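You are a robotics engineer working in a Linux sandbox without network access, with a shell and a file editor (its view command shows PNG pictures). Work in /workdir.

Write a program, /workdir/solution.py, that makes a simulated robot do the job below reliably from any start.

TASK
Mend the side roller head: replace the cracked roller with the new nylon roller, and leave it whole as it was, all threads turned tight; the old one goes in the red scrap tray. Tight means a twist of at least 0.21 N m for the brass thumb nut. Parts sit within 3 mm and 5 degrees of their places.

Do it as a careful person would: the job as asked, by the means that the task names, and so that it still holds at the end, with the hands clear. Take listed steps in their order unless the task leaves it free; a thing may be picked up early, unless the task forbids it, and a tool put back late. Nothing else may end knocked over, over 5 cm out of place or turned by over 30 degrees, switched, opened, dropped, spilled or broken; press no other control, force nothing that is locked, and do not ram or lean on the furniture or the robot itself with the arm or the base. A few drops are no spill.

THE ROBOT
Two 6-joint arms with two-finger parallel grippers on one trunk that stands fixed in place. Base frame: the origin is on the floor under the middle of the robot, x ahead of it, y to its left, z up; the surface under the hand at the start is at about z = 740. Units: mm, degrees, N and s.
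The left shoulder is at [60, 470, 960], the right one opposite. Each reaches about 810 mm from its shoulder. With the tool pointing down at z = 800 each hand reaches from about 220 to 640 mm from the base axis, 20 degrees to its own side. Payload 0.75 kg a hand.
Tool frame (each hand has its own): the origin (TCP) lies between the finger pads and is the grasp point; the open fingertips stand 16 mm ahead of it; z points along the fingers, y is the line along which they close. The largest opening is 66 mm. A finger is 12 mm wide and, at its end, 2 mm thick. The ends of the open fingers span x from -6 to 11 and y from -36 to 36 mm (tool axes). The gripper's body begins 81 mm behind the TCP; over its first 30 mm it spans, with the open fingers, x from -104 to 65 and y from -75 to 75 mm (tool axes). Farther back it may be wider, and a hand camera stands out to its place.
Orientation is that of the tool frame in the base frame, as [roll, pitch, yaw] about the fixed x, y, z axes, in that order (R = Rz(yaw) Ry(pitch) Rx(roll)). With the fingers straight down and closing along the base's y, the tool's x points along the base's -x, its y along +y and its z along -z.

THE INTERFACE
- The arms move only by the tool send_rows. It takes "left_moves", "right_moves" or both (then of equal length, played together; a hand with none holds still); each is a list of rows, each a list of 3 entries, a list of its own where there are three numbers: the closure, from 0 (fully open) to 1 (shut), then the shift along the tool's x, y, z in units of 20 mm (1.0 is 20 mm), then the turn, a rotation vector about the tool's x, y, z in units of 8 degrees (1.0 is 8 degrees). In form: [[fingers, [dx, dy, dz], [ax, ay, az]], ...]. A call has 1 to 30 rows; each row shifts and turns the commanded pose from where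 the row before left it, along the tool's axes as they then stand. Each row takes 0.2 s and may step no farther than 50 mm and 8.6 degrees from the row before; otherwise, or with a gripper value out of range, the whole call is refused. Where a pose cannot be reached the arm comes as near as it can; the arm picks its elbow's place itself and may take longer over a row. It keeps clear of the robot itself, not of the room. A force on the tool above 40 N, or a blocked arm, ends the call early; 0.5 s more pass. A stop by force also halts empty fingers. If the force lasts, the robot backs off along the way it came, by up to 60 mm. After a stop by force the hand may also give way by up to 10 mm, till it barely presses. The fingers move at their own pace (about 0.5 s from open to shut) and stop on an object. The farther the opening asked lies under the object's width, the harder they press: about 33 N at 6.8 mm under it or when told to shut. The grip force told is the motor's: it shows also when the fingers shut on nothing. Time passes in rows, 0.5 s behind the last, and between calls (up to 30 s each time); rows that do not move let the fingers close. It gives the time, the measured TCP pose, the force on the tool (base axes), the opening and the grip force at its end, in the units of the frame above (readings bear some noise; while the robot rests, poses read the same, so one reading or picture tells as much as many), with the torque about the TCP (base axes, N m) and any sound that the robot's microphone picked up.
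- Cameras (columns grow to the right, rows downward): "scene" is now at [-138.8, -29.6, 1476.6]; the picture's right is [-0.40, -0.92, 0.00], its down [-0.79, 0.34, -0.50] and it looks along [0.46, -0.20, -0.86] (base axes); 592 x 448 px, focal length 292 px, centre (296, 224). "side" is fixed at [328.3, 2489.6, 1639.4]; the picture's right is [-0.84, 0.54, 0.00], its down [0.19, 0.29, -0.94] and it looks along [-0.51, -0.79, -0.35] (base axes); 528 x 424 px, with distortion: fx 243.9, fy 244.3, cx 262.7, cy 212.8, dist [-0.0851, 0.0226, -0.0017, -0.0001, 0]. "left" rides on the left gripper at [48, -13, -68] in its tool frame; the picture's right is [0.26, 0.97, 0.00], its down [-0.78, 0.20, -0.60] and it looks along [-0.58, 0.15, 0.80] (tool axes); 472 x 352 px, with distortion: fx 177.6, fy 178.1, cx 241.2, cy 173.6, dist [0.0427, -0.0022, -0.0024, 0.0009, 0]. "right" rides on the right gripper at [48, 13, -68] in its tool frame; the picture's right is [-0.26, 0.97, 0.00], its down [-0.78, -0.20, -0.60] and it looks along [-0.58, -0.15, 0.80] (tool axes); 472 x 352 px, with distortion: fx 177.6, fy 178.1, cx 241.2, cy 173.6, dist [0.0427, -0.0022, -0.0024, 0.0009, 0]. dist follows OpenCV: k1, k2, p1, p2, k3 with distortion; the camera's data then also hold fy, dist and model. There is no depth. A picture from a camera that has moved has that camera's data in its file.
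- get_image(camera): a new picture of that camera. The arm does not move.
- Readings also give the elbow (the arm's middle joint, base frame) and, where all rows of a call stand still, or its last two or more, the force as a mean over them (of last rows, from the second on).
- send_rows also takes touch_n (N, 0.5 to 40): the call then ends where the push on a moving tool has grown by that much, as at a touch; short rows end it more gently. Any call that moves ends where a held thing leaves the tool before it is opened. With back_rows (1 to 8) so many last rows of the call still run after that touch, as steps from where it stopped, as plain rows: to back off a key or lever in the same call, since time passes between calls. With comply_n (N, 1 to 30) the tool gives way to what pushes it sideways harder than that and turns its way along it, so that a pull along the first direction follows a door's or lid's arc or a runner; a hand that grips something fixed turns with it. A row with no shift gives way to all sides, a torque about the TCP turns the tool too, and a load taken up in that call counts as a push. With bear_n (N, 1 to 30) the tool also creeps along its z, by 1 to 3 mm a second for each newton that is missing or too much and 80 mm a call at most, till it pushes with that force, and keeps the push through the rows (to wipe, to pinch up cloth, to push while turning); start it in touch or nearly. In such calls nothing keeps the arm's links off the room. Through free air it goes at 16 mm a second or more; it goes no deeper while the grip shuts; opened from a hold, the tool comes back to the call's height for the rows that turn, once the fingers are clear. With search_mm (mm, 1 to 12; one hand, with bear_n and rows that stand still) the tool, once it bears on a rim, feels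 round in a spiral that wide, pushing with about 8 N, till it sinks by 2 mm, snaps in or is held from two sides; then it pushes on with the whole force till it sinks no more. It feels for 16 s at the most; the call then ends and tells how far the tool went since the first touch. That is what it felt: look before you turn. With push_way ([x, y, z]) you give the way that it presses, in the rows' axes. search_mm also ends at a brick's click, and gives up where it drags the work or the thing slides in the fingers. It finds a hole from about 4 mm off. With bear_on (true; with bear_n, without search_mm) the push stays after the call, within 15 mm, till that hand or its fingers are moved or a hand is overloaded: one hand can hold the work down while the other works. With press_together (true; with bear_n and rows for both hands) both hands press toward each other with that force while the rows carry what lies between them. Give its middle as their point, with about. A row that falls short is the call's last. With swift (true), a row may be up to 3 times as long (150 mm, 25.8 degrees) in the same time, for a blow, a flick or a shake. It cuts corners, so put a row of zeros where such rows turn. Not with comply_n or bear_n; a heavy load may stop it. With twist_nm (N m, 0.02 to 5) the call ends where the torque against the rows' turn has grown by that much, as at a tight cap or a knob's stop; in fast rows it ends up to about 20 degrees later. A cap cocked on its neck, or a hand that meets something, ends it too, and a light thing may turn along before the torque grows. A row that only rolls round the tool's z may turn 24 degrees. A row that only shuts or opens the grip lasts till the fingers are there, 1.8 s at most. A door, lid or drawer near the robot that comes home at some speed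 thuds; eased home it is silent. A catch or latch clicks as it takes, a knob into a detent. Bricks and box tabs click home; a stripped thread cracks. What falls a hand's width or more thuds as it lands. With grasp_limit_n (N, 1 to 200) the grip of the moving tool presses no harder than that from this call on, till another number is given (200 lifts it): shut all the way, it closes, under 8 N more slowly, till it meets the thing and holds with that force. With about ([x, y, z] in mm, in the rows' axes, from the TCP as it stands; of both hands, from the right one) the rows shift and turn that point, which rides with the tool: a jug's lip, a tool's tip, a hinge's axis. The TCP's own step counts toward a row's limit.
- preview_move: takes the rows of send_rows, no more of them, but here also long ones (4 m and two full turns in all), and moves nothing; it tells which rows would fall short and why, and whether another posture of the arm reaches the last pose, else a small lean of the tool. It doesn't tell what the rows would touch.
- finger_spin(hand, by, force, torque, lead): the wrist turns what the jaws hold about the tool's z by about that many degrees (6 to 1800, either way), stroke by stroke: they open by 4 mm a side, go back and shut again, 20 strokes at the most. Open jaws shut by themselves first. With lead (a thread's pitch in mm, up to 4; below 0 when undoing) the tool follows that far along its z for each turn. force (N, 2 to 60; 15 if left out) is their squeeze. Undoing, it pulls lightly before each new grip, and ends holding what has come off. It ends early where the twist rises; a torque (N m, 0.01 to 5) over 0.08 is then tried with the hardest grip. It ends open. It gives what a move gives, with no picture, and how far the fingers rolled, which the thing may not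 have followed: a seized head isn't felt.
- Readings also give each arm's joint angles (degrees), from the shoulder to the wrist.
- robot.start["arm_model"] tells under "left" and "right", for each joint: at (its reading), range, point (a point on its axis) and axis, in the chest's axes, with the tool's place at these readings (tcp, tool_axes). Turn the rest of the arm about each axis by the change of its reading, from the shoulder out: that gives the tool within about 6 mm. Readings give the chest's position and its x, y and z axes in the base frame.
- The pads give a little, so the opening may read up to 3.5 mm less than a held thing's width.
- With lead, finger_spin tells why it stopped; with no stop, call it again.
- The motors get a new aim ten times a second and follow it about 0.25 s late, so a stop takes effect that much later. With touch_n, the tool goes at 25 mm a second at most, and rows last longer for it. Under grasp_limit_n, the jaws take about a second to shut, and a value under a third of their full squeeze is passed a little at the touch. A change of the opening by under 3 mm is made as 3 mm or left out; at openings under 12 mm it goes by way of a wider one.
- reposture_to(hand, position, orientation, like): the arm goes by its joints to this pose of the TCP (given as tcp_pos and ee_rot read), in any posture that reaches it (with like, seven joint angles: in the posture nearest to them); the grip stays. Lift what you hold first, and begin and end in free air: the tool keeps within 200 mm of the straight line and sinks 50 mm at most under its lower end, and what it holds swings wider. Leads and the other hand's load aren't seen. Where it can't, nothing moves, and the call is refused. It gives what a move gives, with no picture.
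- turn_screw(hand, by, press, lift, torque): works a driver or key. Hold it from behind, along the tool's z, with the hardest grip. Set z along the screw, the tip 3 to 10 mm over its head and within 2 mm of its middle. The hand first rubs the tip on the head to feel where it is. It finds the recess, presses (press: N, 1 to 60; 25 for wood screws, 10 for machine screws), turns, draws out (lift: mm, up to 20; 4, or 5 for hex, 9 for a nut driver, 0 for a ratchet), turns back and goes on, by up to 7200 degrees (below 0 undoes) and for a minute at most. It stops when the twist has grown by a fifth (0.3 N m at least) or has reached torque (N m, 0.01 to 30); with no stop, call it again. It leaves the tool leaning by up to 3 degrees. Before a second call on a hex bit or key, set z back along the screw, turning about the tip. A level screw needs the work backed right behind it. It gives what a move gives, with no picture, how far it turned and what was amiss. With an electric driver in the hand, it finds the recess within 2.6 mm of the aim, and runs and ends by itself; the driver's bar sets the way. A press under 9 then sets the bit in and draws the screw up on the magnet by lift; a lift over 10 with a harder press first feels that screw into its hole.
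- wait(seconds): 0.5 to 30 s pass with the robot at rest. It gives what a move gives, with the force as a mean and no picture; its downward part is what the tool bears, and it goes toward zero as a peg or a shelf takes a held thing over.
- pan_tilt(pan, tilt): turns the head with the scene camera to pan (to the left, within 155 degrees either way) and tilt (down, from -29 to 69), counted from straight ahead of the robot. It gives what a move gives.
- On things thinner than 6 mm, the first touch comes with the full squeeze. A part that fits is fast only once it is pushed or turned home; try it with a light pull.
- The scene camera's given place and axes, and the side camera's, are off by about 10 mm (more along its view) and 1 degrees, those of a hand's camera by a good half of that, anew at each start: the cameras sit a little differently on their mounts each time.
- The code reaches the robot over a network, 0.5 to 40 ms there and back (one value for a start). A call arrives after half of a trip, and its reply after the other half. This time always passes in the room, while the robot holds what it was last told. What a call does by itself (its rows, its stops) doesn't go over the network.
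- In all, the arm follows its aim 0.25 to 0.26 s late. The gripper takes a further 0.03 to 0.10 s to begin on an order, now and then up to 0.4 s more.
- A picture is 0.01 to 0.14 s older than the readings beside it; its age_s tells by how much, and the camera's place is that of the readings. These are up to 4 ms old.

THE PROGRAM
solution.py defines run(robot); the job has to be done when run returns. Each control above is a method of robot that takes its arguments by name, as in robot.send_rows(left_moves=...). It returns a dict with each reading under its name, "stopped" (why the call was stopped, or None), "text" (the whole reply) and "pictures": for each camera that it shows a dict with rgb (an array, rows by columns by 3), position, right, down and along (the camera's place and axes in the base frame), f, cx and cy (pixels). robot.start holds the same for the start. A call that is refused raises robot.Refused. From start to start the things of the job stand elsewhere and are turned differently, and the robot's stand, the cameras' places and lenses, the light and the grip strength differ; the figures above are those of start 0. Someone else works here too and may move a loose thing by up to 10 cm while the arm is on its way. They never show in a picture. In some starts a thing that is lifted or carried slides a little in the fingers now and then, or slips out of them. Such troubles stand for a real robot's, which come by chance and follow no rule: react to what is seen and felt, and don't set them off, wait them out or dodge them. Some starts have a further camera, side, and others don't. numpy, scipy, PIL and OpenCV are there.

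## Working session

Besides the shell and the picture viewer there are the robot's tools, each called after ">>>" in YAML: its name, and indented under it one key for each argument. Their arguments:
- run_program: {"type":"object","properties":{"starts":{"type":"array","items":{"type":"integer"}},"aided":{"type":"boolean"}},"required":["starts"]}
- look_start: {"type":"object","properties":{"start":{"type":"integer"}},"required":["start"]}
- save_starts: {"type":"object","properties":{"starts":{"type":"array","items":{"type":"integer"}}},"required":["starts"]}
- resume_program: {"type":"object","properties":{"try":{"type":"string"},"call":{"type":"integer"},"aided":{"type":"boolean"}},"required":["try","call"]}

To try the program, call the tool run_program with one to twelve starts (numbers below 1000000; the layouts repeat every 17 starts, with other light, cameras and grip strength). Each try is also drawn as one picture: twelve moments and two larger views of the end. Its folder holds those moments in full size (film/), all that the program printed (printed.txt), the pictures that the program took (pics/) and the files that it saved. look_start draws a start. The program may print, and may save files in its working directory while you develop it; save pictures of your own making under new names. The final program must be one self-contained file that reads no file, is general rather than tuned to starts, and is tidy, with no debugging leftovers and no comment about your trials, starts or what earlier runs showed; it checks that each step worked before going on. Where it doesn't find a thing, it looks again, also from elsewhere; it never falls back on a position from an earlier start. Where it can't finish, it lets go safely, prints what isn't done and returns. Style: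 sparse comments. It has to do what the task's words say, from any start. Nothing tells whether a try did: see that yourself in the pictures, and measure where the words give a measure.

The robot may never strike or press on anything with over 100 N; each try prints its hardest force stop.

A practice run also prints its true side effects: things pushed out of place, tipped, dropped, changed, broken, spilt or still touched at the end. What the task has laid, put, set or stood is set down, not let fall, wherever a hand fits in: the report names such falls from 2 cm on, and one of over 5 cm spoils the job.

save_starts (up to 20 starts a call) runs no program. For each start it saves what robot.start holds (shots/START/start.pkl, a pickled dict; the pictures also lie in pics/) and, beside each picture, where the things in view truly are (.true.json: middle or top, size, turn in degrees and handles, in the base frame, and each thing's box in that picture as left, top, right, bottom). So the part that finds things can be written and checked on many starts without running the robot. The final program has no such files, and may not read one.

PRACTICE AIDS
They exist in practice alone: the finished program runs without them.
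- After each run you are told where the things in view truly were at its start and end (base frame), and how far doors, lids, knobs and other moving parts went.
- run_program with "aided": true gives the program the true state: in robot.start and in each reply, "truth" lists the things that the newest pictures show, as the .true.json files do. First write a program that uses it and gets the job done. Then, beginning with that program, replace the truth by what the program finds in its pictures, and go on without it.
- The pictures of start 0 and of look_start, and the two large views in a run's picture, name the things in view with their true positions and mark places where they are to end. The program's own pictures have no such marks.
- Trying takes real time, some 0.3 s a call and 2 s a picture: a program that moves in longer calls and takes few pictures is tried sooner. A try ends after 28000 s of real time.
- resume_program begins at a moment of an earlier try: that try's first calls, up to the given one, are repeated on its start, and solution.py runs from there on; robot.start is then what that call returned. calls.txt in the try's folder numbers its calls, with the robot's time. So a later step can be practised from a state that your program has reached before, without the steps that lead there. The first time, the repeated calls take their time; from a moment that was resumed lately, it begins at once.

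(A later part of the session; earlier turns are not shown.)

```bash
cd /workdir && ls && wc -l src/*.py dev/*.py && cat mk.sh && cat src/a_geo.py
```

```text
dev
mk.sh
pics
runs
shots
solution.py
src
start0
tmp
   222 src/a_geo.py
   236 src/b_see.py
   264 src/c_arm.py
   799 src/d_job.py
    45 dev/base0.py
    31 dev/common.py
    40 dev/e1.py
    23 dev/e2.py
    29 dev/e3.py
    26 dev/e4.py
    21 dev/e5.py
    21 dev/e6.py
    26 dev/e7.py
    25 dev/e8.py
     5 dev/ed.py
   170 dev/geo.py
    44 dev/harness.py
    25 dev/sheet.py
    22 dev/slips.py
    13 dev/sum.py
   105 dev/trace.py
    10 dev/vs.py
  2202 total
#!/bin/bash
# mk.sh "run prefixes to resume from" [until]
cd /workdir; cat src/*.py dev/harness.py dev/trace.py > solution.py
echo "FROM,STEP,CALL0,UNTIL='$1',0,0,${2:-12}" >> solution.py
python -m pyflakes solution.py 2>/dev/null | head; python -c "import ast;ast.parse(open('solution.py').read())"
"""Replace the cracked roller of the side roller head.

Units are mm and degrees. Places are kept in the head's frame: its origin lies on the bench under
the middle post, y runs along the row of posts, z points up. The arms read their own pose only
roughly, so each one keeps a model of its errors and corrects it from its hand camera.
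"""
from itertools import combinations

import cv2
import numpy as np
from scipy.ndimage import map_coordinates

UP = np.array([0., 0., 1.])
BENCH_Z = 740.


class Failed(Exception):
    """A step has not worked."""


# ---------------------------------------------------------------- geometry

def rot(v):
    return cv2.Rodrigues(np.radians(np.array(v, float)))[0]


def rotvec(R):
    s = np.array([R[2, 1] - R[1, 2], R[0, 2] - R[2, 0], R[1, 0] - R[0, 1]]) / 2
    angle = np.arctan2(np.linalg.norm(s), (np.trace(R) - 1) / 2)
    return np.degrees(angle * unit(s) if angle < 3.1 else cv2.Rodrigues(R)[0].ravel())


def frame(R=np.eye(3), p=(0, 0, 0)):
    T = np.eye(4)
    T[:3, :3], T[:3, 3] = R, p
    return T


def shift(x=0., y=0., z=0.):
    return frame(p=(x, y, z))


def yawed(angle):
    return frame(rot([0, 0, angle]))


def bearing(v):
    return np.degrees(np.arctan2(v[1], v[0]))


def wrapped(angle, period=360):
    return (angle + period / 2) % period - period / 2


def apart(A, B):
    return np.hypot(*(A - B)[:2, 3])


def upright(T):
    return shift(*T[:3, 3]) @ yawed(bearing(T[:, 0]))


def inv(T):
    return frame(T[:3, :3].T, -T[:3, :3].T @ T[:3, 3])


def apply(T, points):
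    return np.asarray(points, float) @ T[:3, :3].T + T[:3, 3]


def unit(v):
    return v / np.maximum(np.linalg.norm(v, axis=-1, keepdims=True), 1e-12)


def twist(x):
    return frame(rot(x[3:]), x[:3])


def untwist(T):
    return np.r_[T[:3, 3], rotvec(T[:3, :3])]


def turn_about(point, v):
    R = rot(v)
    return frame(R, point - R @ point)


def gap(A, B):
    """Shift and turn from pose A to pose B, in the axes that both are given in."""
    return np.r_[B[:3, 3] - A[:3, 3], rotvec(B[:3, :3] @ A[:3, :3].T)]


def nudge(T, d):
    return frame(rot(d[3:]) @ T[:3, :3], T[:3, 3] + d[:3])


def from_axes(axes, p):
    U, _, V = np.linalg.svd(np.array(axes, float).T)
    return frame(U @ V, p)


def tilt(T):
    return np.degrees(np.arccos(np.clip(T[2, 2], -1, 1)))


def spread(*sigmas):
    return np.diag(np.square(np.array(sigmas, float)))


# ---------------------------------------------------------------- shapes

def circle(r, z):
    a = np.linspace(0, 2 * np.pi, int(np.clip(np.pi * r, 20, 72)), endpoint=False)
    return np.c_[r * np.cos(a), r * np.sin(a), z + 0 * a], np.c_[-np.sin(a), np.cos(a), 0 * a]


class Box:
    def __init__(self, lo, hi, holes=()):
        self.lo, self.hi, self.holes = np.array(lo, float), np.array(hi, float), holes
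        self.profile = np.array([(hi[0], lo[2]), (hi[0], hi[2])], float)

    def outline(self, eye):
        """Points and tangents of the edges that face the eye."""
        points, tangents = [], []
        for x, r in self.holes:
            p, t = circle(r, self.hi[2])
            points.append(p + [x, 0, 0])
            tangents.append(t)
        for a in range(3):
            b, c = (a + 1) % 3, (a + 2) % 3
            n = max(1, int((self.hi[a] - self.lo[a]) / 3))
            for pb, sb in ((self.lo[b], -1), (self.hi[b], 1)):
                for pc, sc in ((self.lo[c], -1), (self.hi[c], 1)):
                    if (eye[b] - pb) * sb > 0 or (eye[c] - pc) * sc > 0:
                        p = np.empty((n, 3))
                        p[:, a] = self.lo[a] + (np.arange(n) + .5) / n * (self.hi[a] - self.lo[a])
                        p[:, b], p[:, c] = pb, pc
                        points.append(p)
                        tangents.append(np.tile(np.eye(3)[a], (n, 1)))
        return np.vstack(points), np.vstack(tangents)

    def hit(self, eye, rays, shrink):
        """Distance at which each ray enters the shape."""
        rays = np.where(abs(rays) < 1e-9, 1e-9, rays)
        a, b = (self.lo + shrink - eye) / rays, (self.hi - shrink - eye) / rays
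        near, far = np.minimum(a, b).max(1), np.maximum(a, b).min(1)
        return np.where((near < far) & (near > 0), near, np.inf)

    def distance(self, points):
        return np.linalg.norm(points - np.clip(points, self.lo, self.hi), axis=1)


class Lathe:
    """A turned shape: its profile of (r, z) from the foot up, and the circles that show as edges."""

    def __init__(self, profile, circles):
        self.profile, self.circles = np.array(profile, float), circles
        r, height = self.profile.max(0)
        self.lo, self.hi = np.array([-r, -r, 0]), np.array([r, r, height])
        self.bands = [(a, b) for a, b in zip(self.profile, self.profile[1:]) if b[1] > a[1]]

    def outline(self, eye):
        parts = [circle(r, z) for r, z in self.circles]
        for (a, b), (c, d) in zip([(np.zeros(2), self.profile[0])] + self.bands, self.bands):
            if np.allclose(b, c) and tuple(b) not in self.circles:
                p, t = circle(*b)
                out = unit(p * [1, 1, 0])
                faces = [((out * e[1] - UP * e[0]) * (eye - p)).sum(1) > 0 for e in (b - a, d - c)]
                parts.append((p[faces[0] != faces[1]], t[faces[0] != faces[1]]))
        far, way = np.hypot(eye[0], eye[1]), np.arctan2(eye[1], eye[0])
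        for a, b in self.bands:
            e = unit(b - a)
            cos = (e[1] * a[0] - e[0] * (a[1] - eye[2])) / (e[1] * far + 1e-9)
            if abs(cos) < 1:
                n = max(1, int(np.linalg.norm(b - a) / 2))
                r, z = (a + (np.arange(n)[:, None] + .5) / n * (b - a)).T
                for angle in (way + np.arccos(cos), way - np.arccos(cos)):
                    out = np.array([np.cos(angle), np.sin(angle), 0])
                    parts.append((r[:, None] * out + z[:, None] * UP, np.tile(e[0] * out + e[1] * UP, (n, 1))))
        return np.vstack([p for p, _ in parts]), np.vstack([t for _, t in parts])

    def hit(self, eye, rays, shrink):
        best = np.full(len(rays), np.inf)
        dz = np.where(abs(rays[:, 2]) < 1e-6, 1e-6, rays[:, 2])
        for a, b in self.bands:
            k = (b[0] - a[0]) / (b[1] - a[1])
            r = a[0] - shrink + k * (eye[2] - a[1])
            ends = [(z - eye[2]) / dz for z in (a[1] + shrink * (k == 0), b[1] - shrink * (k == 0))]
            t0, t1 = np.minimum(*ends), np.maximum(*ends)
            A = rays[:, 0] ** 2 + rays[:, 1] ** 2 - (k * dz) ** 2 + 1e-12
            B = rays[:, :2] @ eye[:2] - r * k * dz
            C = eye[:2] @ eye[:2] - r * r
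            root = (-B - np.sqrt(np.maximum(B * B - A * C, 0))) / A
            through_wall = np.where((B * B > A * C) & (root >= t0) & (root <= t1), root, np.inf)
            t = np.where(A * t0 * t0 + 2 * B * t0 + C < 0, t0, through_wall)
            best = np.minimum(best, np.where(t > 0, t, np.inf))
        return best

    def distance(self, points):
        out = np.hypot(points[:, 0], points[:, 1]) - self.hi[0]
        return np.hypot(np.maximum(out, 0), points[:, 2] - np.clip(points[:, 2], 0, self.hi[2]))


def lying(shape, angle):
    """The pose of a shape tipped over by the angle: its middle above the origin, its lowest point at z = 0."""
    R = rot([0, angle, 0])
    return frame(R, [-R[0, 2] * shape.hi[2] / 2, 0, (shape.profile @ [abs(R[2, 0]), -R[2, 2]]).max()])


def middle(shape, pose):
    return apply(pose, (shape.lo + shape.hi) / 2)


POSTS = {-85: 119, 0: 105, 85: 119}
BASE = Box((-42, -130, 0), (42, 130, 16))
BAR = Box((-110, -14, 0), (110, 14, 12), [(x, 4.6) for x in POSTS])
NUT = Lathe([(7, 0), (7, 5), (14.6, 5), (14.6, 16)], [(4.3, 0), (14.6, 5), (14.6, 16), (4.3, 16)])
STEEL = Lathe([(19.2, 0), (19.2, 16), (22.9, 16), (22.9, 28)], [(8, 0), (19.2, 0), (22.9, 16), (22.9, 28), (8, 28)])
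NYLON = Lathe([(28, 0), (28, 12), (26.9, 15), (24.4, 20), (21.8, 25), (20.6, 30), (20, 35), (19.6, 40)],
              [(8, 0), (28, 0), (19.6, 40), (8, 40)])
AXLES = [(Lathe([(14, 16), (14, 24), (7.5, 24), (7.5, 91.5), (6, 93), (4, 93), (4, top - 1.6), (2.8, top - .4)],
                [(14, 24), (2.8, top - .4)]), shift(0, y)) for y, top in POSTS.items()]
```

```bash
cd /workdir && cat src/b_see.py src/c_arm.py
```

```text
# ---------------------------------------------------------------- pictures

def finger_edges(width):
    """The straight edges of both fingers in the tool frame: [finger, edge, end, xyz]."""
    inner, outer = np.array([-1.65, -.07, 16]), np.array([8.05, 1.99, 16])
    a, b = np.array([-.372, .103, -1]), np.array([.197, .433, -1])
    edges = np.array([(inner + 45 * a, inner + 1.5 * a), ((-.2, -.06, 16), (6.6, 0, 16)),
                      (outer + 1.5 * b, outer + 22 * b)]) + [0, width / 2, 0]
    return np.array([edges * [1, -1, 1], edges])


class View:
    def __init__(self, picture, width):
        self.rgb, self.width = picture['rgb'], width
        self.read = from_axes([picture[k] for k in ('right', 'down', 'along')], picture['position'])
        self.focal = np.array([picture['f'], picture.get('fy', picture['f'])])
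        self.centre = np.array([picture['cx'], picture['cy']])
        self.lens = np.array(picture.get('dist', np.zeros(5)), float)
        self.image = cv2.GaussianBlur(self.rgb.astype(np.float32), (0, 0), .7)
        soft = cv2.GaussianBlur(self.image, (0, 0), 1.2)
        self.gx, self.gy = cv2.Sobel(soft, -1, 1, 0) / 8, cv2.Sobel(soft, -1, 0, 1) / 8
        self.size = np.array(self.rgb.shape[1::-1])
        self.hidden = np.zeros(self.rgb.shape[:2], bool)

    def distort(self, x):
        k1, k2, p1, p2, k3 = self.lens
        a, b = x[..., 0], x[..., 1]
        r2 = np.minimum(a * a + b * b, 6)
        g = 1 + r2 * (k1 + r2 * (k2 + r2 * k3))
        return np.stack([a * g + 2 * p1 * a * b + p2 * (r2 + 2 * a * a),
                         b * g + 2 * p2 * a * b + p1 * (r2 + 2 * b * b)], -1)

    def pixels(self, points):
        return self.distort(points[..., :2] / np.maximum(points[..., 2:], 1e-3)) * self.focal + self.centre

    def rays(self, uv):
        x = goal = (np.asarray(uv, float) - self.centre) / self.focal
        for _ in range(8):
            x = x + goal - self.distort(x)
        return unit(np.concatenate([x, np.ones_like(x[..., :1])], -1))

    def colours(self, uv):
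        return np.stack([map_coordinates(self.image[..., c], [uv[..., 1], uv[..., 0]], order=1, mode='nearest')
                         for c in range(3)], -1)

    def index(self, uv):
        u = np.clip(np.round(uv), 0, self.size - 1).astype(int)
        return u[..., 1], u[..., 0]

    def inside(self, uv):
        return ((uv > 3) & (uv < self.size - 4)).all(-1)

    def shows(self, uv):
        return self.inside(uv) & ~self.hidden[self.index(uv)]

    def hide_fingers(self, mount):
        mask = np.zeros(self.hidden.shape, np.uint8)
        t = np.linspace(0, 1, 20)[:, None]
        for side, ((a1, a0), _, (b0, b1)) in zip((-1, 1), finger_edges(self.width)):
            rim = np.vstack([b0 + (2.6 - 2.675 * t) * (b1 - b0), a0 + (1.735 * t - .035) * (a1 - a0)])
            uv = self.pixels(apply(inv(mount), rim))
            far = [uv[-1] + 3 * (uv[-1] - uv[-6]), [uv[0, 0] + side * 900, 1500], uv[0] + 8 * (uv[0] - uv[6])]
            cv2.fillPoly(mask, [np.clip(np.vstack([uv, far]), -5000, 5000).round().astype(np.int32)], 1)
        self.hidden = cv2.dilate(mask, np.ones((7, 7), np.uint8)) > 0

    def edges_near(self, uv, normals, reach):
        """Offset along each normal to the likeliest edge, and that edge's strength."""
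        s = np.arange(-reach - 1.5, reach + 1.51, .5)
        line = self.colours(uv[:, None] + s[:, None] * normals[:, None])
        d, s = np.linalg.norm(line[:, 2:] - line[:, :-2], axis=2), s[2:-2]
        peaks = (d[:, 1:-1] >= d[:, :-2]) & (d[:, 1:-1] > d[:, 2:])
        score = np.where(peaks, np.sqrt(d[:, 1:-1]) * np.exp(-.5 * (s / reach) ** 2), 0)
        i, j = np.arange(len(uv)), score.argmax(1)
        a, b, c = d[i, j], d[i, j + 1], d[i, j + 2]
        fine = .25 * np.clip((a - c) / np.minimum(a - 2 * b + c, -1e-6), -1, 1)
        return s[j] + fine, np.where(peaks.any(1), b, 0)

    def best_slide(self, uv, normals, reach):
        """The shift of an outline, in pixels, that lays it best on the picture's edges, and how well."""
        steps = np.arange(-reach, reach + 1, 2)
        slides = np.stack(np.meshgrid(steps, steps), -1).reshape(-1, 2)
        keep = slice(None, None, 1 + len(uv) // 150)
        at, nx, ny = self.index(uv[keep] + slides[:, None]), normals[keep, :1], normals[keep, 1:]
        gx, gy = self.gx[at], self.gy[at]
        across, along = np.linalg.norm(gx * nx + gy * ny, axis=2), np.linalg.norm(gx * ny - gy * nx, axis=2)
        score = (np.clip(across - along, 0, 5) * ~self.hidden[at]).mean(1)
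        return slides[score.argmax()], score.max()

    def on_plane(self, T, uv, z):
        """Where the pixels' rays meet the height z of a frame whose pose in the camera is T."""
        eye, rays = inv(T)[:3, 3], self.rays(uv) @ T[:3, :3]
        return eye + rays * (z - eye[2]) / np.minimum(rays[..., 2:], -1e-3)

    def blobs(self, test, least):
        """The pixels of each patch whose colour passes the test, largest first."""
        mask = test(*self.image.transpose(2, 0, 1) + 5) & ~self.hidden
        n, labels, stats, _ = cv2.connectedComponentsWithStats(mask.astype(np.uint8))
        large = sorted((i for i in range(1, n) if stats[i, 4] >= least), key=lambda i: -stats[i, 4])
        return [np.argwhere(labels == i)[:, ::-1] for i in large]


def silhouette(T, bodies):
    """Points and tangents, in the camera, of the edges that bodies (shape, pose) in frame T show."""
    placed = [(shape, T @ pose) for shape, pose in bodies]
    lines = [(shape.outline(inv(pose)[:3, 3]), pose) for shape, pose in placed]
    edges = np.vstack([np.c_[apply(pose, p), t @ pose[:3, :3].T] for (p, t), pose in lines])
    return edges[~covered(edges[:, :3], placed)]


def outline(view, T, bodies, covers=()):
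    """The bodies' edge points that the picture shows, with their pixels and normals.

    Covers (shape, pose in the camera) only hide."""
    edges = silhouette(T, bodies)
    points = edges[:, :3]
    keep = (points[:, 2] > .45 * np.linalg.norm(points, axis=1)) & view.shows(view.pixels(points))
    points, tangents = np.hsplit(edges[keep & ~covered(points, covers)], 2)
    uv = view.pixels(points)
    t = unit(view.pixels(points + .05 * tangents) - uv)
    return apply(inv(T), points), uv, np.c_[-t[:, 1], t[:, 0]]


def covered(points, placed):
    far, hidden = np.linalg.norm(points, axis=1), np.zeros(len(points), bool)
    for shape, pose in placed:
        hidden |= shape.hit(inv(pose)[:3, 3], unit(points) @ pose[:3, :3], .3) < far - .3
    return hidden


def slopes(view, T, points, normals):
    """How far each edge point moves along its normal for a unit twist of its frame."""
    uv = view.pixels(apply(T, points))
    return np.stack([((view.pixels(apply(T @ twist(d), points)) - uv) * normals).sum(1) * 100
                     for d in np.eye(6) / 100], 1)


class Fit:
    """A pose fitted to a picture's edges, from a guess T whose own twist has covariance cov."""

    def __init__(self, view, T, cov, bodies, covers=(), slide=0, reaches=(6, 4, 3, 2, 2)):
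        self.x, self.T, self.cov, self.quality, self.count = np.zeros(6), T, cov, 0., 0
        self.uv = self.agrees = None
        prior = np.linalg.inv(cov)
        for reach in ((0,) if slide else ()) + reaches:
            points, uv, normals = outline(view, self.T, bodies, covers)
            if len(uv) < 25:
                self.quality = 0.
                return
            if reach:
                offset, strength = view.edges_near(uv, normals, reach)
            else:
                offset, strength = normals @ view.best_slide(uv, normals, slide)[0], np.full(len(uv), 15.)
            J, step, scale = slopes(view, self.T, points, normals), np.zeros(6), reach or 6
            for n in range(8):
                miss = (offset - J @ step) / (scale / (4 if n > 1 else 2)) if reach else 0
                weight = np.clip(strength / 15, 0, 1) / (1 + miss ** 2) ** 2 / (scale / 2) ** 2
                info = J.T @ (J * weight[:, None]) + prior
                step = np.linalg.solve(info, J.T @ (weight * offset) - prior @ self.x)
            self.T = self.T @ twist(step)
            self.x = untwist(inv(T) @ self.T)
        self.cov, self.count = np.linalg.inv(info), len(uv)
        self.uv, self.agrees = uv, (abs(offset - J @ step) < .8) & (strength > 5)
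        self.quality = self.agrees.mean()
        self.surprise = np.sqrt(self.x @ prior @ self.x)


def find_mount(views, given):
    """The camera's true pose in the tool frame, from the dark fingers at several openings."""
    t = np.linspace(0, 1, 25)[:, None, None, None]

    def edge_points(view, mount):
        edges = finger_edges(view.width)
        points = edges[:, :, 0] + t * (edges[:, :, 1] - edges[:, :, 0])
        uv = view.pixels(apply(inv(mount), points))
        d = unit(uv[-1] - uv[0]) * [[[1]], [[-1]]]
        normals = np.broadcast_to(np.stack([-d[..., 1], d[..., 0]], -1), uv.shape)
        keep = view.inside(uv)
        keep[np.arange(25) % 4 > 0, :, 1] = False
        return points[keep], uv[keep], normals[keep]

    grid = np.mgrid[-12:12.1:1.2, -12:12.1:1.2, -18:22:2.5].reshape(3, -1).T
    score = 0
    for view in views:
        points, _, normals = edge_points(view, given)
        uv = view.pixels(apply(inv(given), points) - grid[:, None])
        light = np.log(view.image.mean(2) + 15)
        score += np.clip(light[view.index(uv + 3 * normals)] - light[view.index(uv - 3 * normals)], 0, .5).mean(1)
    mount = given @ frame(p=grid[score.argmax()])
    for reach in (6, 4, 3, 2, 2):
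        J, offset, strength = [], [], []
        for view in views:
            points, uv, normals = edge_points(view, mount)
            o, s = view.edges_near(uv, normals, reach)
            at = uv + o[:, None] * normals
            outward = view.colours(at + 1.5 * normals).sum(1) > view.colours(at - 1.5 * normals).sum(1)
            J.append(slopes(view, inv(mount), points, normals))
            offset.append(o)
            strength.append(s * outward)
        J, offset, strength, step = np.vstack(J), np.concatenate(offset), np.concatenate(strength), np.zeros(6)
        for _ in range(10):
            weight = np.clip(strength / 25, 0, 1) / (1 + ((offset - J @ step) / (reach / 4)) ** 2) ** 2
            step = np.linalg.solve(J.T @ (J * weight[:, None]) + .05 * np.eye(6), J.T @ (weight * offset))
        mount = inv(twist(step)) @ mount
    return twist([0, .15, 0, 0, -.25, .12]) @ mount, np.mean((abs(offset - J @ step) < .5) & (strength > 5))


def tint(view, uv):
    """The colour inside an outline over the colour around it."""
    centre = uv.mean(0)
    ring = uv + 7 * unit(uv - centre)
    hull = cv2.convexHull(uv.astype(np.float32))
    ring = ring[view.shows(ring) & [cv2.pointPolygonTest(hull, tuple(p), False) < 0 for p in ring]]
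    if len(ring) < 3:
        return np.ones(3)
    return (np.median(view.colours(centre + .7 * (uv - centre)), 0) + 5) / (np.median(view.colours(ring), 0) + 5)


def sweep(view, T, shape, nodes, covers, most=8):
    """The likeliest poses of a shape: its outline is slid over the picture around each of the nodes."""
    found = []
    for node in nodes:
        point = middle(shape, node)
        seen = apply(T, point)
        if seen[2] < .5 * np.linalg.norm(seen) or not view.shows(view.pixels(seen)):
            continue
        _, uv, normals = outline(view, T @ node, [(shape, shift())], covers)
        if len(uv) >= 25:
            slide, score = view.best_slide(uv, normals, int(30 * view.focal[0] / seen[2]) + 1)
            found.append((score, shift(*view.on_plane(T, view.pixels(seen) + slide, point[2]) - point) @ node))
    best = []
    for _, pose in sorted(found, key=lambda entry: -entry[0]):
        if len(best) < most and all(np.linalg.norm(middle(shape, pose - other)) > 15 for other in best):
            best.append(pose)
    return best


# ---------------------------------------------------------------- arms

JOINTS = [0, 1, 3, 4, 5, 6]
FRICTION = np.array([.08, .5, .2, .1, .1, .1])
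OFFSETS = (1.2, 1.5, 2.5, 3, 3, 2)
WOBBLE = (.7, .7, .7, .2, .2, .15)
SPAN = 594.
PLAY = spread(*np.ones(6), *np.zeros(12))
STILL = np.zeros(6)


def pointing(lean):
    """The tool's turn in an upright frame: down, with its back leaning toward that frame's x."""
    return frame(rot([0, lean, 0]) @ rot([180, 0, 0]))


def lean_in(held):
    """The tool's lean in the frame of a part that has this pose in the tool."""
    return np.degrees(np.arctan2(-held[0, 2], -held[2, 2]))


class Arm:
    """One arm. Poses that go in and out are those of the true tool, in the head's frame."""

    def __init__(self, robot, side):
        self.robot, self.side = robot, side
        start, model = robot.start, robot.start['arm_model'][side]
        self.chest = from_axes(start['chest axes'], start['chest position'])
        self.axes = unit(np.array(model['axis'])[JOINTS])
        self.points, self.zero, self.limits = (np.array(model[k])[JOINTS] for k in ('point', 'at', 'range'))
        self.tool = from_axes(model['tool_axes'], model['tcp'])
        self.closure, self.lag = 0., np.zeros(6)
        self.load = self.held = None
        self.head, self.errors = shift(z=BENCH_Z), np.zeros(12)
        self.cov = spread(*OFFSETS, *WOBBLE, 1e-3, 1e-3, 3, .3, .3, 1e-3)
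        self.note(start)
        self.seen_at = self.q
        self.given = self.mount = inv(self.kinematics(self.q)[0]) @ View(start['pictures'][side], 0).read

    def note(self, reply):
        self.reply, side = reply, self.side
        r, p, y = reply[side + '_ee_rot']
        read = frame(rot([0, 0, y]) @ rot([0, p, 0]) @ rot([r, 0, 0]), reply[side + '_tcp_pos'])
        self.q = self.solve(read, np.array(reply[side + '_joint angles'])[JOINTS])
        self.width = reply[side + '_width']

    def kinematics(self, q):
        T, axes, points = self.chest, [], []
        for axis, point, angle in zip(self.axes, self.points, q - self.zero):
            axes.append(T[:3, :3] @ axis)
            points.append(apply(T, point))
            T = T @ turn_about(point, axis * angle)
        T, axes = T @ self.tool, np.array(axes)
        return T, np.vstack([np.radians(np.cross(axes, T[:3, 3] - points)).T, axes.T])

    def solve(self, goal, q):
        for _ in range(30):
            T, J = self.kinematics(q)
            d = gap(T, goal)
            if abs(d).max() < .005:
                break
            step = np.linalg.solve(J.T @ J + 1e-4 * np.eye(6), J.T @ d)
            q = q + step / max(1, abs(step).max() / 15)
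        return q

    def pose(self, q=None, errors=None):
        errors = self.errors if errors is None else errors
        return inv(self.head) @ nudge(self.kinematics((self.q if q is None else q) + errors[:6])[0], errors[6:])

    def joints(self, pose, near):
        q = self.solve(nudge(self.head @ pose, -self.errors[6:]), near + self.errors[:6]) - self.errors[:6]
        inside = (q > self.limits[:, 0]).all() and (q < self.limits[:, 1]).all()
        if not inside or abs(gap(self.pose(q), pose)).max() > .5:
            raise Failed(f'the {self.side} arm does not reach {pose[:3, 3].round()}')
        return q

    def shoulder(self):
        return apply(inv(self.head) @ self.chest, self.points[1])

    def stretch(self, pose):
        wrist = apply(inv(self.tool), self.points[4])
        return np.linalg.norm(apply(pose, wrist) - self.shoulder())

    def suits(self, pose):
        """Whether the arm takes the pose with its elbow and wrist well bent."""
        if not 265 < self.stretch(pose) <= SPAN:
            return False
        try:
            q = self.joints(pose, self.zero * [1, 1, 1, 0, 1, 0])
        except Failed:
            return False
        return abs(q[3]) < 95 and 25 < q[4] < 118 and abs(q[5]) < 160

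    def within_reach(self, pose):
        """The pose, shifted toward the shoulder or away from it as far as the arm's length demands."""
        step = 3 * unit((self.shoulder() - pose[:3, 3])[:2])
        for _ in range(150):
            stretch = self.stretch(pose)
            if 255 < stretch < SPAN - 5:
                break
            pose = shift(*step * np.sign(stretch - 400)) @ pose
        return pose

    def facing(self, point):
        """An upright frame at the point whose x axis points to the shoulder."""
        return shift(*point) @ yawed(bearing(self.shoulder() - point))

    def vantage(self, point, distance, lean=20):
        return self.within_reach(self.facing(point) @ pointing(lean) @ shift(z=-distance))

    # ---- seeing

    def look(self):
        view = View(self.robot.get_image(camera=self.side)['pictures'][self.side], self.width)
        view.q = self.q = self.solve(view.read @ inv(self.given), self.q)
        view.hide_fingers(self.mount)
        return view

    def camera(self, view, errors=None):
        return self.pose(view.q, errors) @ self.mount

    def expect(self, view):
        """Let the local part of the error model fade; give the head's pose in the camera and its slopes."""
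        keep = np.exp(-np.linalg.norm((view.q - self.seen_at) / (12, 12, 20, 30, 30, 80)))
        fade = np.r_[np.ones(6), np.full(6, keep), np.ones(6)]
        self.errors, self.cov, self.seen_at = self.errors * fade[:12], self.cov * np.outer(fade, fade), view.q
        self.cov[6:12, 6:12] += spread(*WOBBLE) * (1 - keep ** 2 * .9)
        camera = self.camera(view)
        A = [untwist(camera @ inv(self.camera(view, self.errors + d))) * 100 for d in np.eye(12) / 100]
        return inv(camera), np.c_[np.array(A).T, np.eye(6)]

    def learn(self, x, cov, A):
        """Take in that the head shows twisted by x from where it was expected, with covariance cov."""
        S = A @ self.cov @ A.T
        gain = self.cov @ A.T @ np.linalg.inv(S)
        step = gain @ x
        self.errors, self.head = self.errors + step[:12], self.head @ twist(step[12:])
        self.cov = self.cov - gain @ (S - cov) @ gain.T

    def anchor(self, view, T):
        """Take the head to stand where this picture has it, at pose T in the camera."""
        found = upright(self.camera(view) @ T)
        self.head = self.head @ shift(z=-found[2, 3]) @ found
        self.cov[12:, 12:] += spread(40, 40, 0, 0, 0, 10)
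        expected, A = self.expect(view)
        self.learn(untwist(inv(expected) @ T), spread(2, 2, 3, .7, .7, .5), A)

    # ---- moving

    def rows(self, rows, **options):
        """Send rows of (shift, turn) in the tool's axes. True if the move was stopped early."""
        moves = [[self.closure, (np.array(d[:3]) / 20).tolist(), (np.array(d[3:]) / 8).tolist()] for d in rows]
        for i in range(0, len(moves), 30):
            self.note(self.robot.send_rows(**{self.side + '_moves': moves[i:i + 30]}, **options))
            stopped = ''.join(str(why or '') for key, why in self.reply.items() if key.startswith('stopped'))
            if stopped:
                self.lag = np.zeros(6)
            if 'left the tool' in stopped or self.load and not self.holds(self.load):
                raise Failed(f'a part has slipped out of the {self.side} hand')
            if stopped:
                return True
        return False

    def steps(self, aims):
        """The rows that lead from the first set of joint angles through the others."""
        poses, rows = [self.kinematics(q)[0] for q in aims], []
        for before, after in zip(poses, poses[1:]):
            d = untwist(inv(before) @ after)
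            n = int(max(np.linalg.norm(d[:3]) / 49, np.linalg.norm(d[3:]) / 8.5)) + 1
            rows += [np.r_[d[:3] @ rot(d[3:] * i / n), d[3:]] / n for i in range(n)]
        return rows

    def follow(self, poses, lead=5, origin=None, first=(), **options):
        """Run through the poses, one a row, leading each joint by its friction. True if stopped early.

        With an origin the rows count from there and take no notice of the readings."""
        q, lag = self.q if origin is None else self.joints(origin, self.q), self.lag
        aims = [q + lag]
        for pose in poses:
            before, q = q, self.joints(pose, q)
            lag = np.clip(lag + (q - before) * lead, -FRICTION, FRICTION)
            aims.append(q + lag)
        if self.rows(list(first) + self.steps(aims), **options):
            return True
        behind = aims[-1] - self.q
        behind[1] += (behind[2] - lag[2]) / 2
        stuck = (abs(aims[-1] - aims[0]) < 3 * FRICTION) & (origin is None)
        self.lag = np.where(stuck, np.clip(behind, -FRICTION, FRICTION), lag)
        return False

    def split(self, pose):
        """Position, lean and roll of a pose. The roll counts from where the wrist is in the middle of its range."""
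        lean = unit(np.cross(pose[:3, 2], UP)) * tilt(pose @ pointing(0))
        ahead = bearing(self.shoulder() - pose[:3, 3])
        return np.r_[pose[:3, 3], lean[:2], ahead + wrapped(bearing(rot(-lean) @ pose[:3, 0]) - ahead)]

    def between(self, start, goal, step):
        """Poses in even steps from the start to the goal, both included."""
        a, b = self.split(start), self.split(goal)
        b[5] = a[5] + wrapped(b[5] - a[5], 720)
        n = int(max(np.linalg.norm((b - a)[:3]) / step, np.linalg.norm((b - a)[3:]) / 7)) + 1
        return [frame(rot([*c[3:5], 0]), c[:3]) @ yawed(c[5]) @ pointing(0) for c in np.linspace(a, b, n + 1)]

    def go(self, *goals, step=25., **options):
        """Move through the goals; the hand leans a little for one that lies just too far. True if stopped early."""
        poses = [self.pose()]
        for goal in goals:
            while SPAN + 8 < self.stretch(goal) < SPAN + 35:
                goal = turn_about(apply(goal, [0, 0, 10]), self.facing(goal[:3, 3])[:3, 1] / 2) @ goal
            poses += self.between(poses[-1], goal, step)[1:]
        return self.follow(poses[1:], **options)

    def tip(self):
        return self.held if self.load else shift(z=16)

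    def fine_rates(self, q):
        """Elbow and wrist rates for a unit shift of the tip along x, y and z and a unit turn about the vertical."""
        here = self.pose(q) @ self.tip()
        J = np.array([gap(here, self.pose(q + d) @ self.tip()) * 100 for d in np.eye(6)[2:] / 100]).T
        return np.vstack([np.zeros((2, 4)), np.linalg.inv(J[[0, 1, 2, 5]])])

    def above(self, goal, height):
        """The pose from which a glide ends at the goal with the tool as it should stand."""
        q = self.joints(goal, self.q)
        for _ in range(4):
            q = q + self.fine_rates(q)[:, 2] * height / 4
        return self.pose(q)

    def miss(self, goal):
        return gap(self.pose() @ self.tip(), goal @ self.tip())[[0, 1, 2, 5]]

    def trim(self, way):
        """Shift the tip a little along x, y and z and turn it about the vertical. True if stopped early.

        Waist and shoulder stick the most, so they keep still: the elbow lowers the hand, the wrist aims it."""
        step = self.fine_rates(self.q) @ way
        return self.rows(self.steps([self.q + self.lag + step * share for share in (0, .4, 1)]))

    def glide(self, goal, short=0.):
        """Come down to the goal, or to so much above it. False if something is in the way."""
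        for _ in range(16):
            x, y, z, yaw = self.miss(goal)
            if (-z < short + 1.2 or self.trim([.7 * x, .7 * y, np.clip(z + short, -5, -2), .7 * yaw])
                    or self.reply[self.side + '_ft_force'][2] > 14):
                break
        return -self.miss(goal)[2] < short + 3

    def grip(self, width):
        self.closure = float(np.clip(1 - width / 66, 0, 1))
        self.rows([STILL] * 2)
        return self.width

    def take_on(self, part, held):
        """Count the part as the load. The jaws have centred it and set it square."""
        self.load, self.held = part, shift(held[0, 3], 0, held[2, 3]) @ inv(pointing(lean_in(held)))
        part.on_head = False

    def holds(self, part):
        return part.width - 6 < self.width < 2 * part.shape.hi[1] + 5

    def twist_felt(self):
        return -self.kinematics(self.q)[0][:3, 2] @ self.reply[self.side + '_moment']
```

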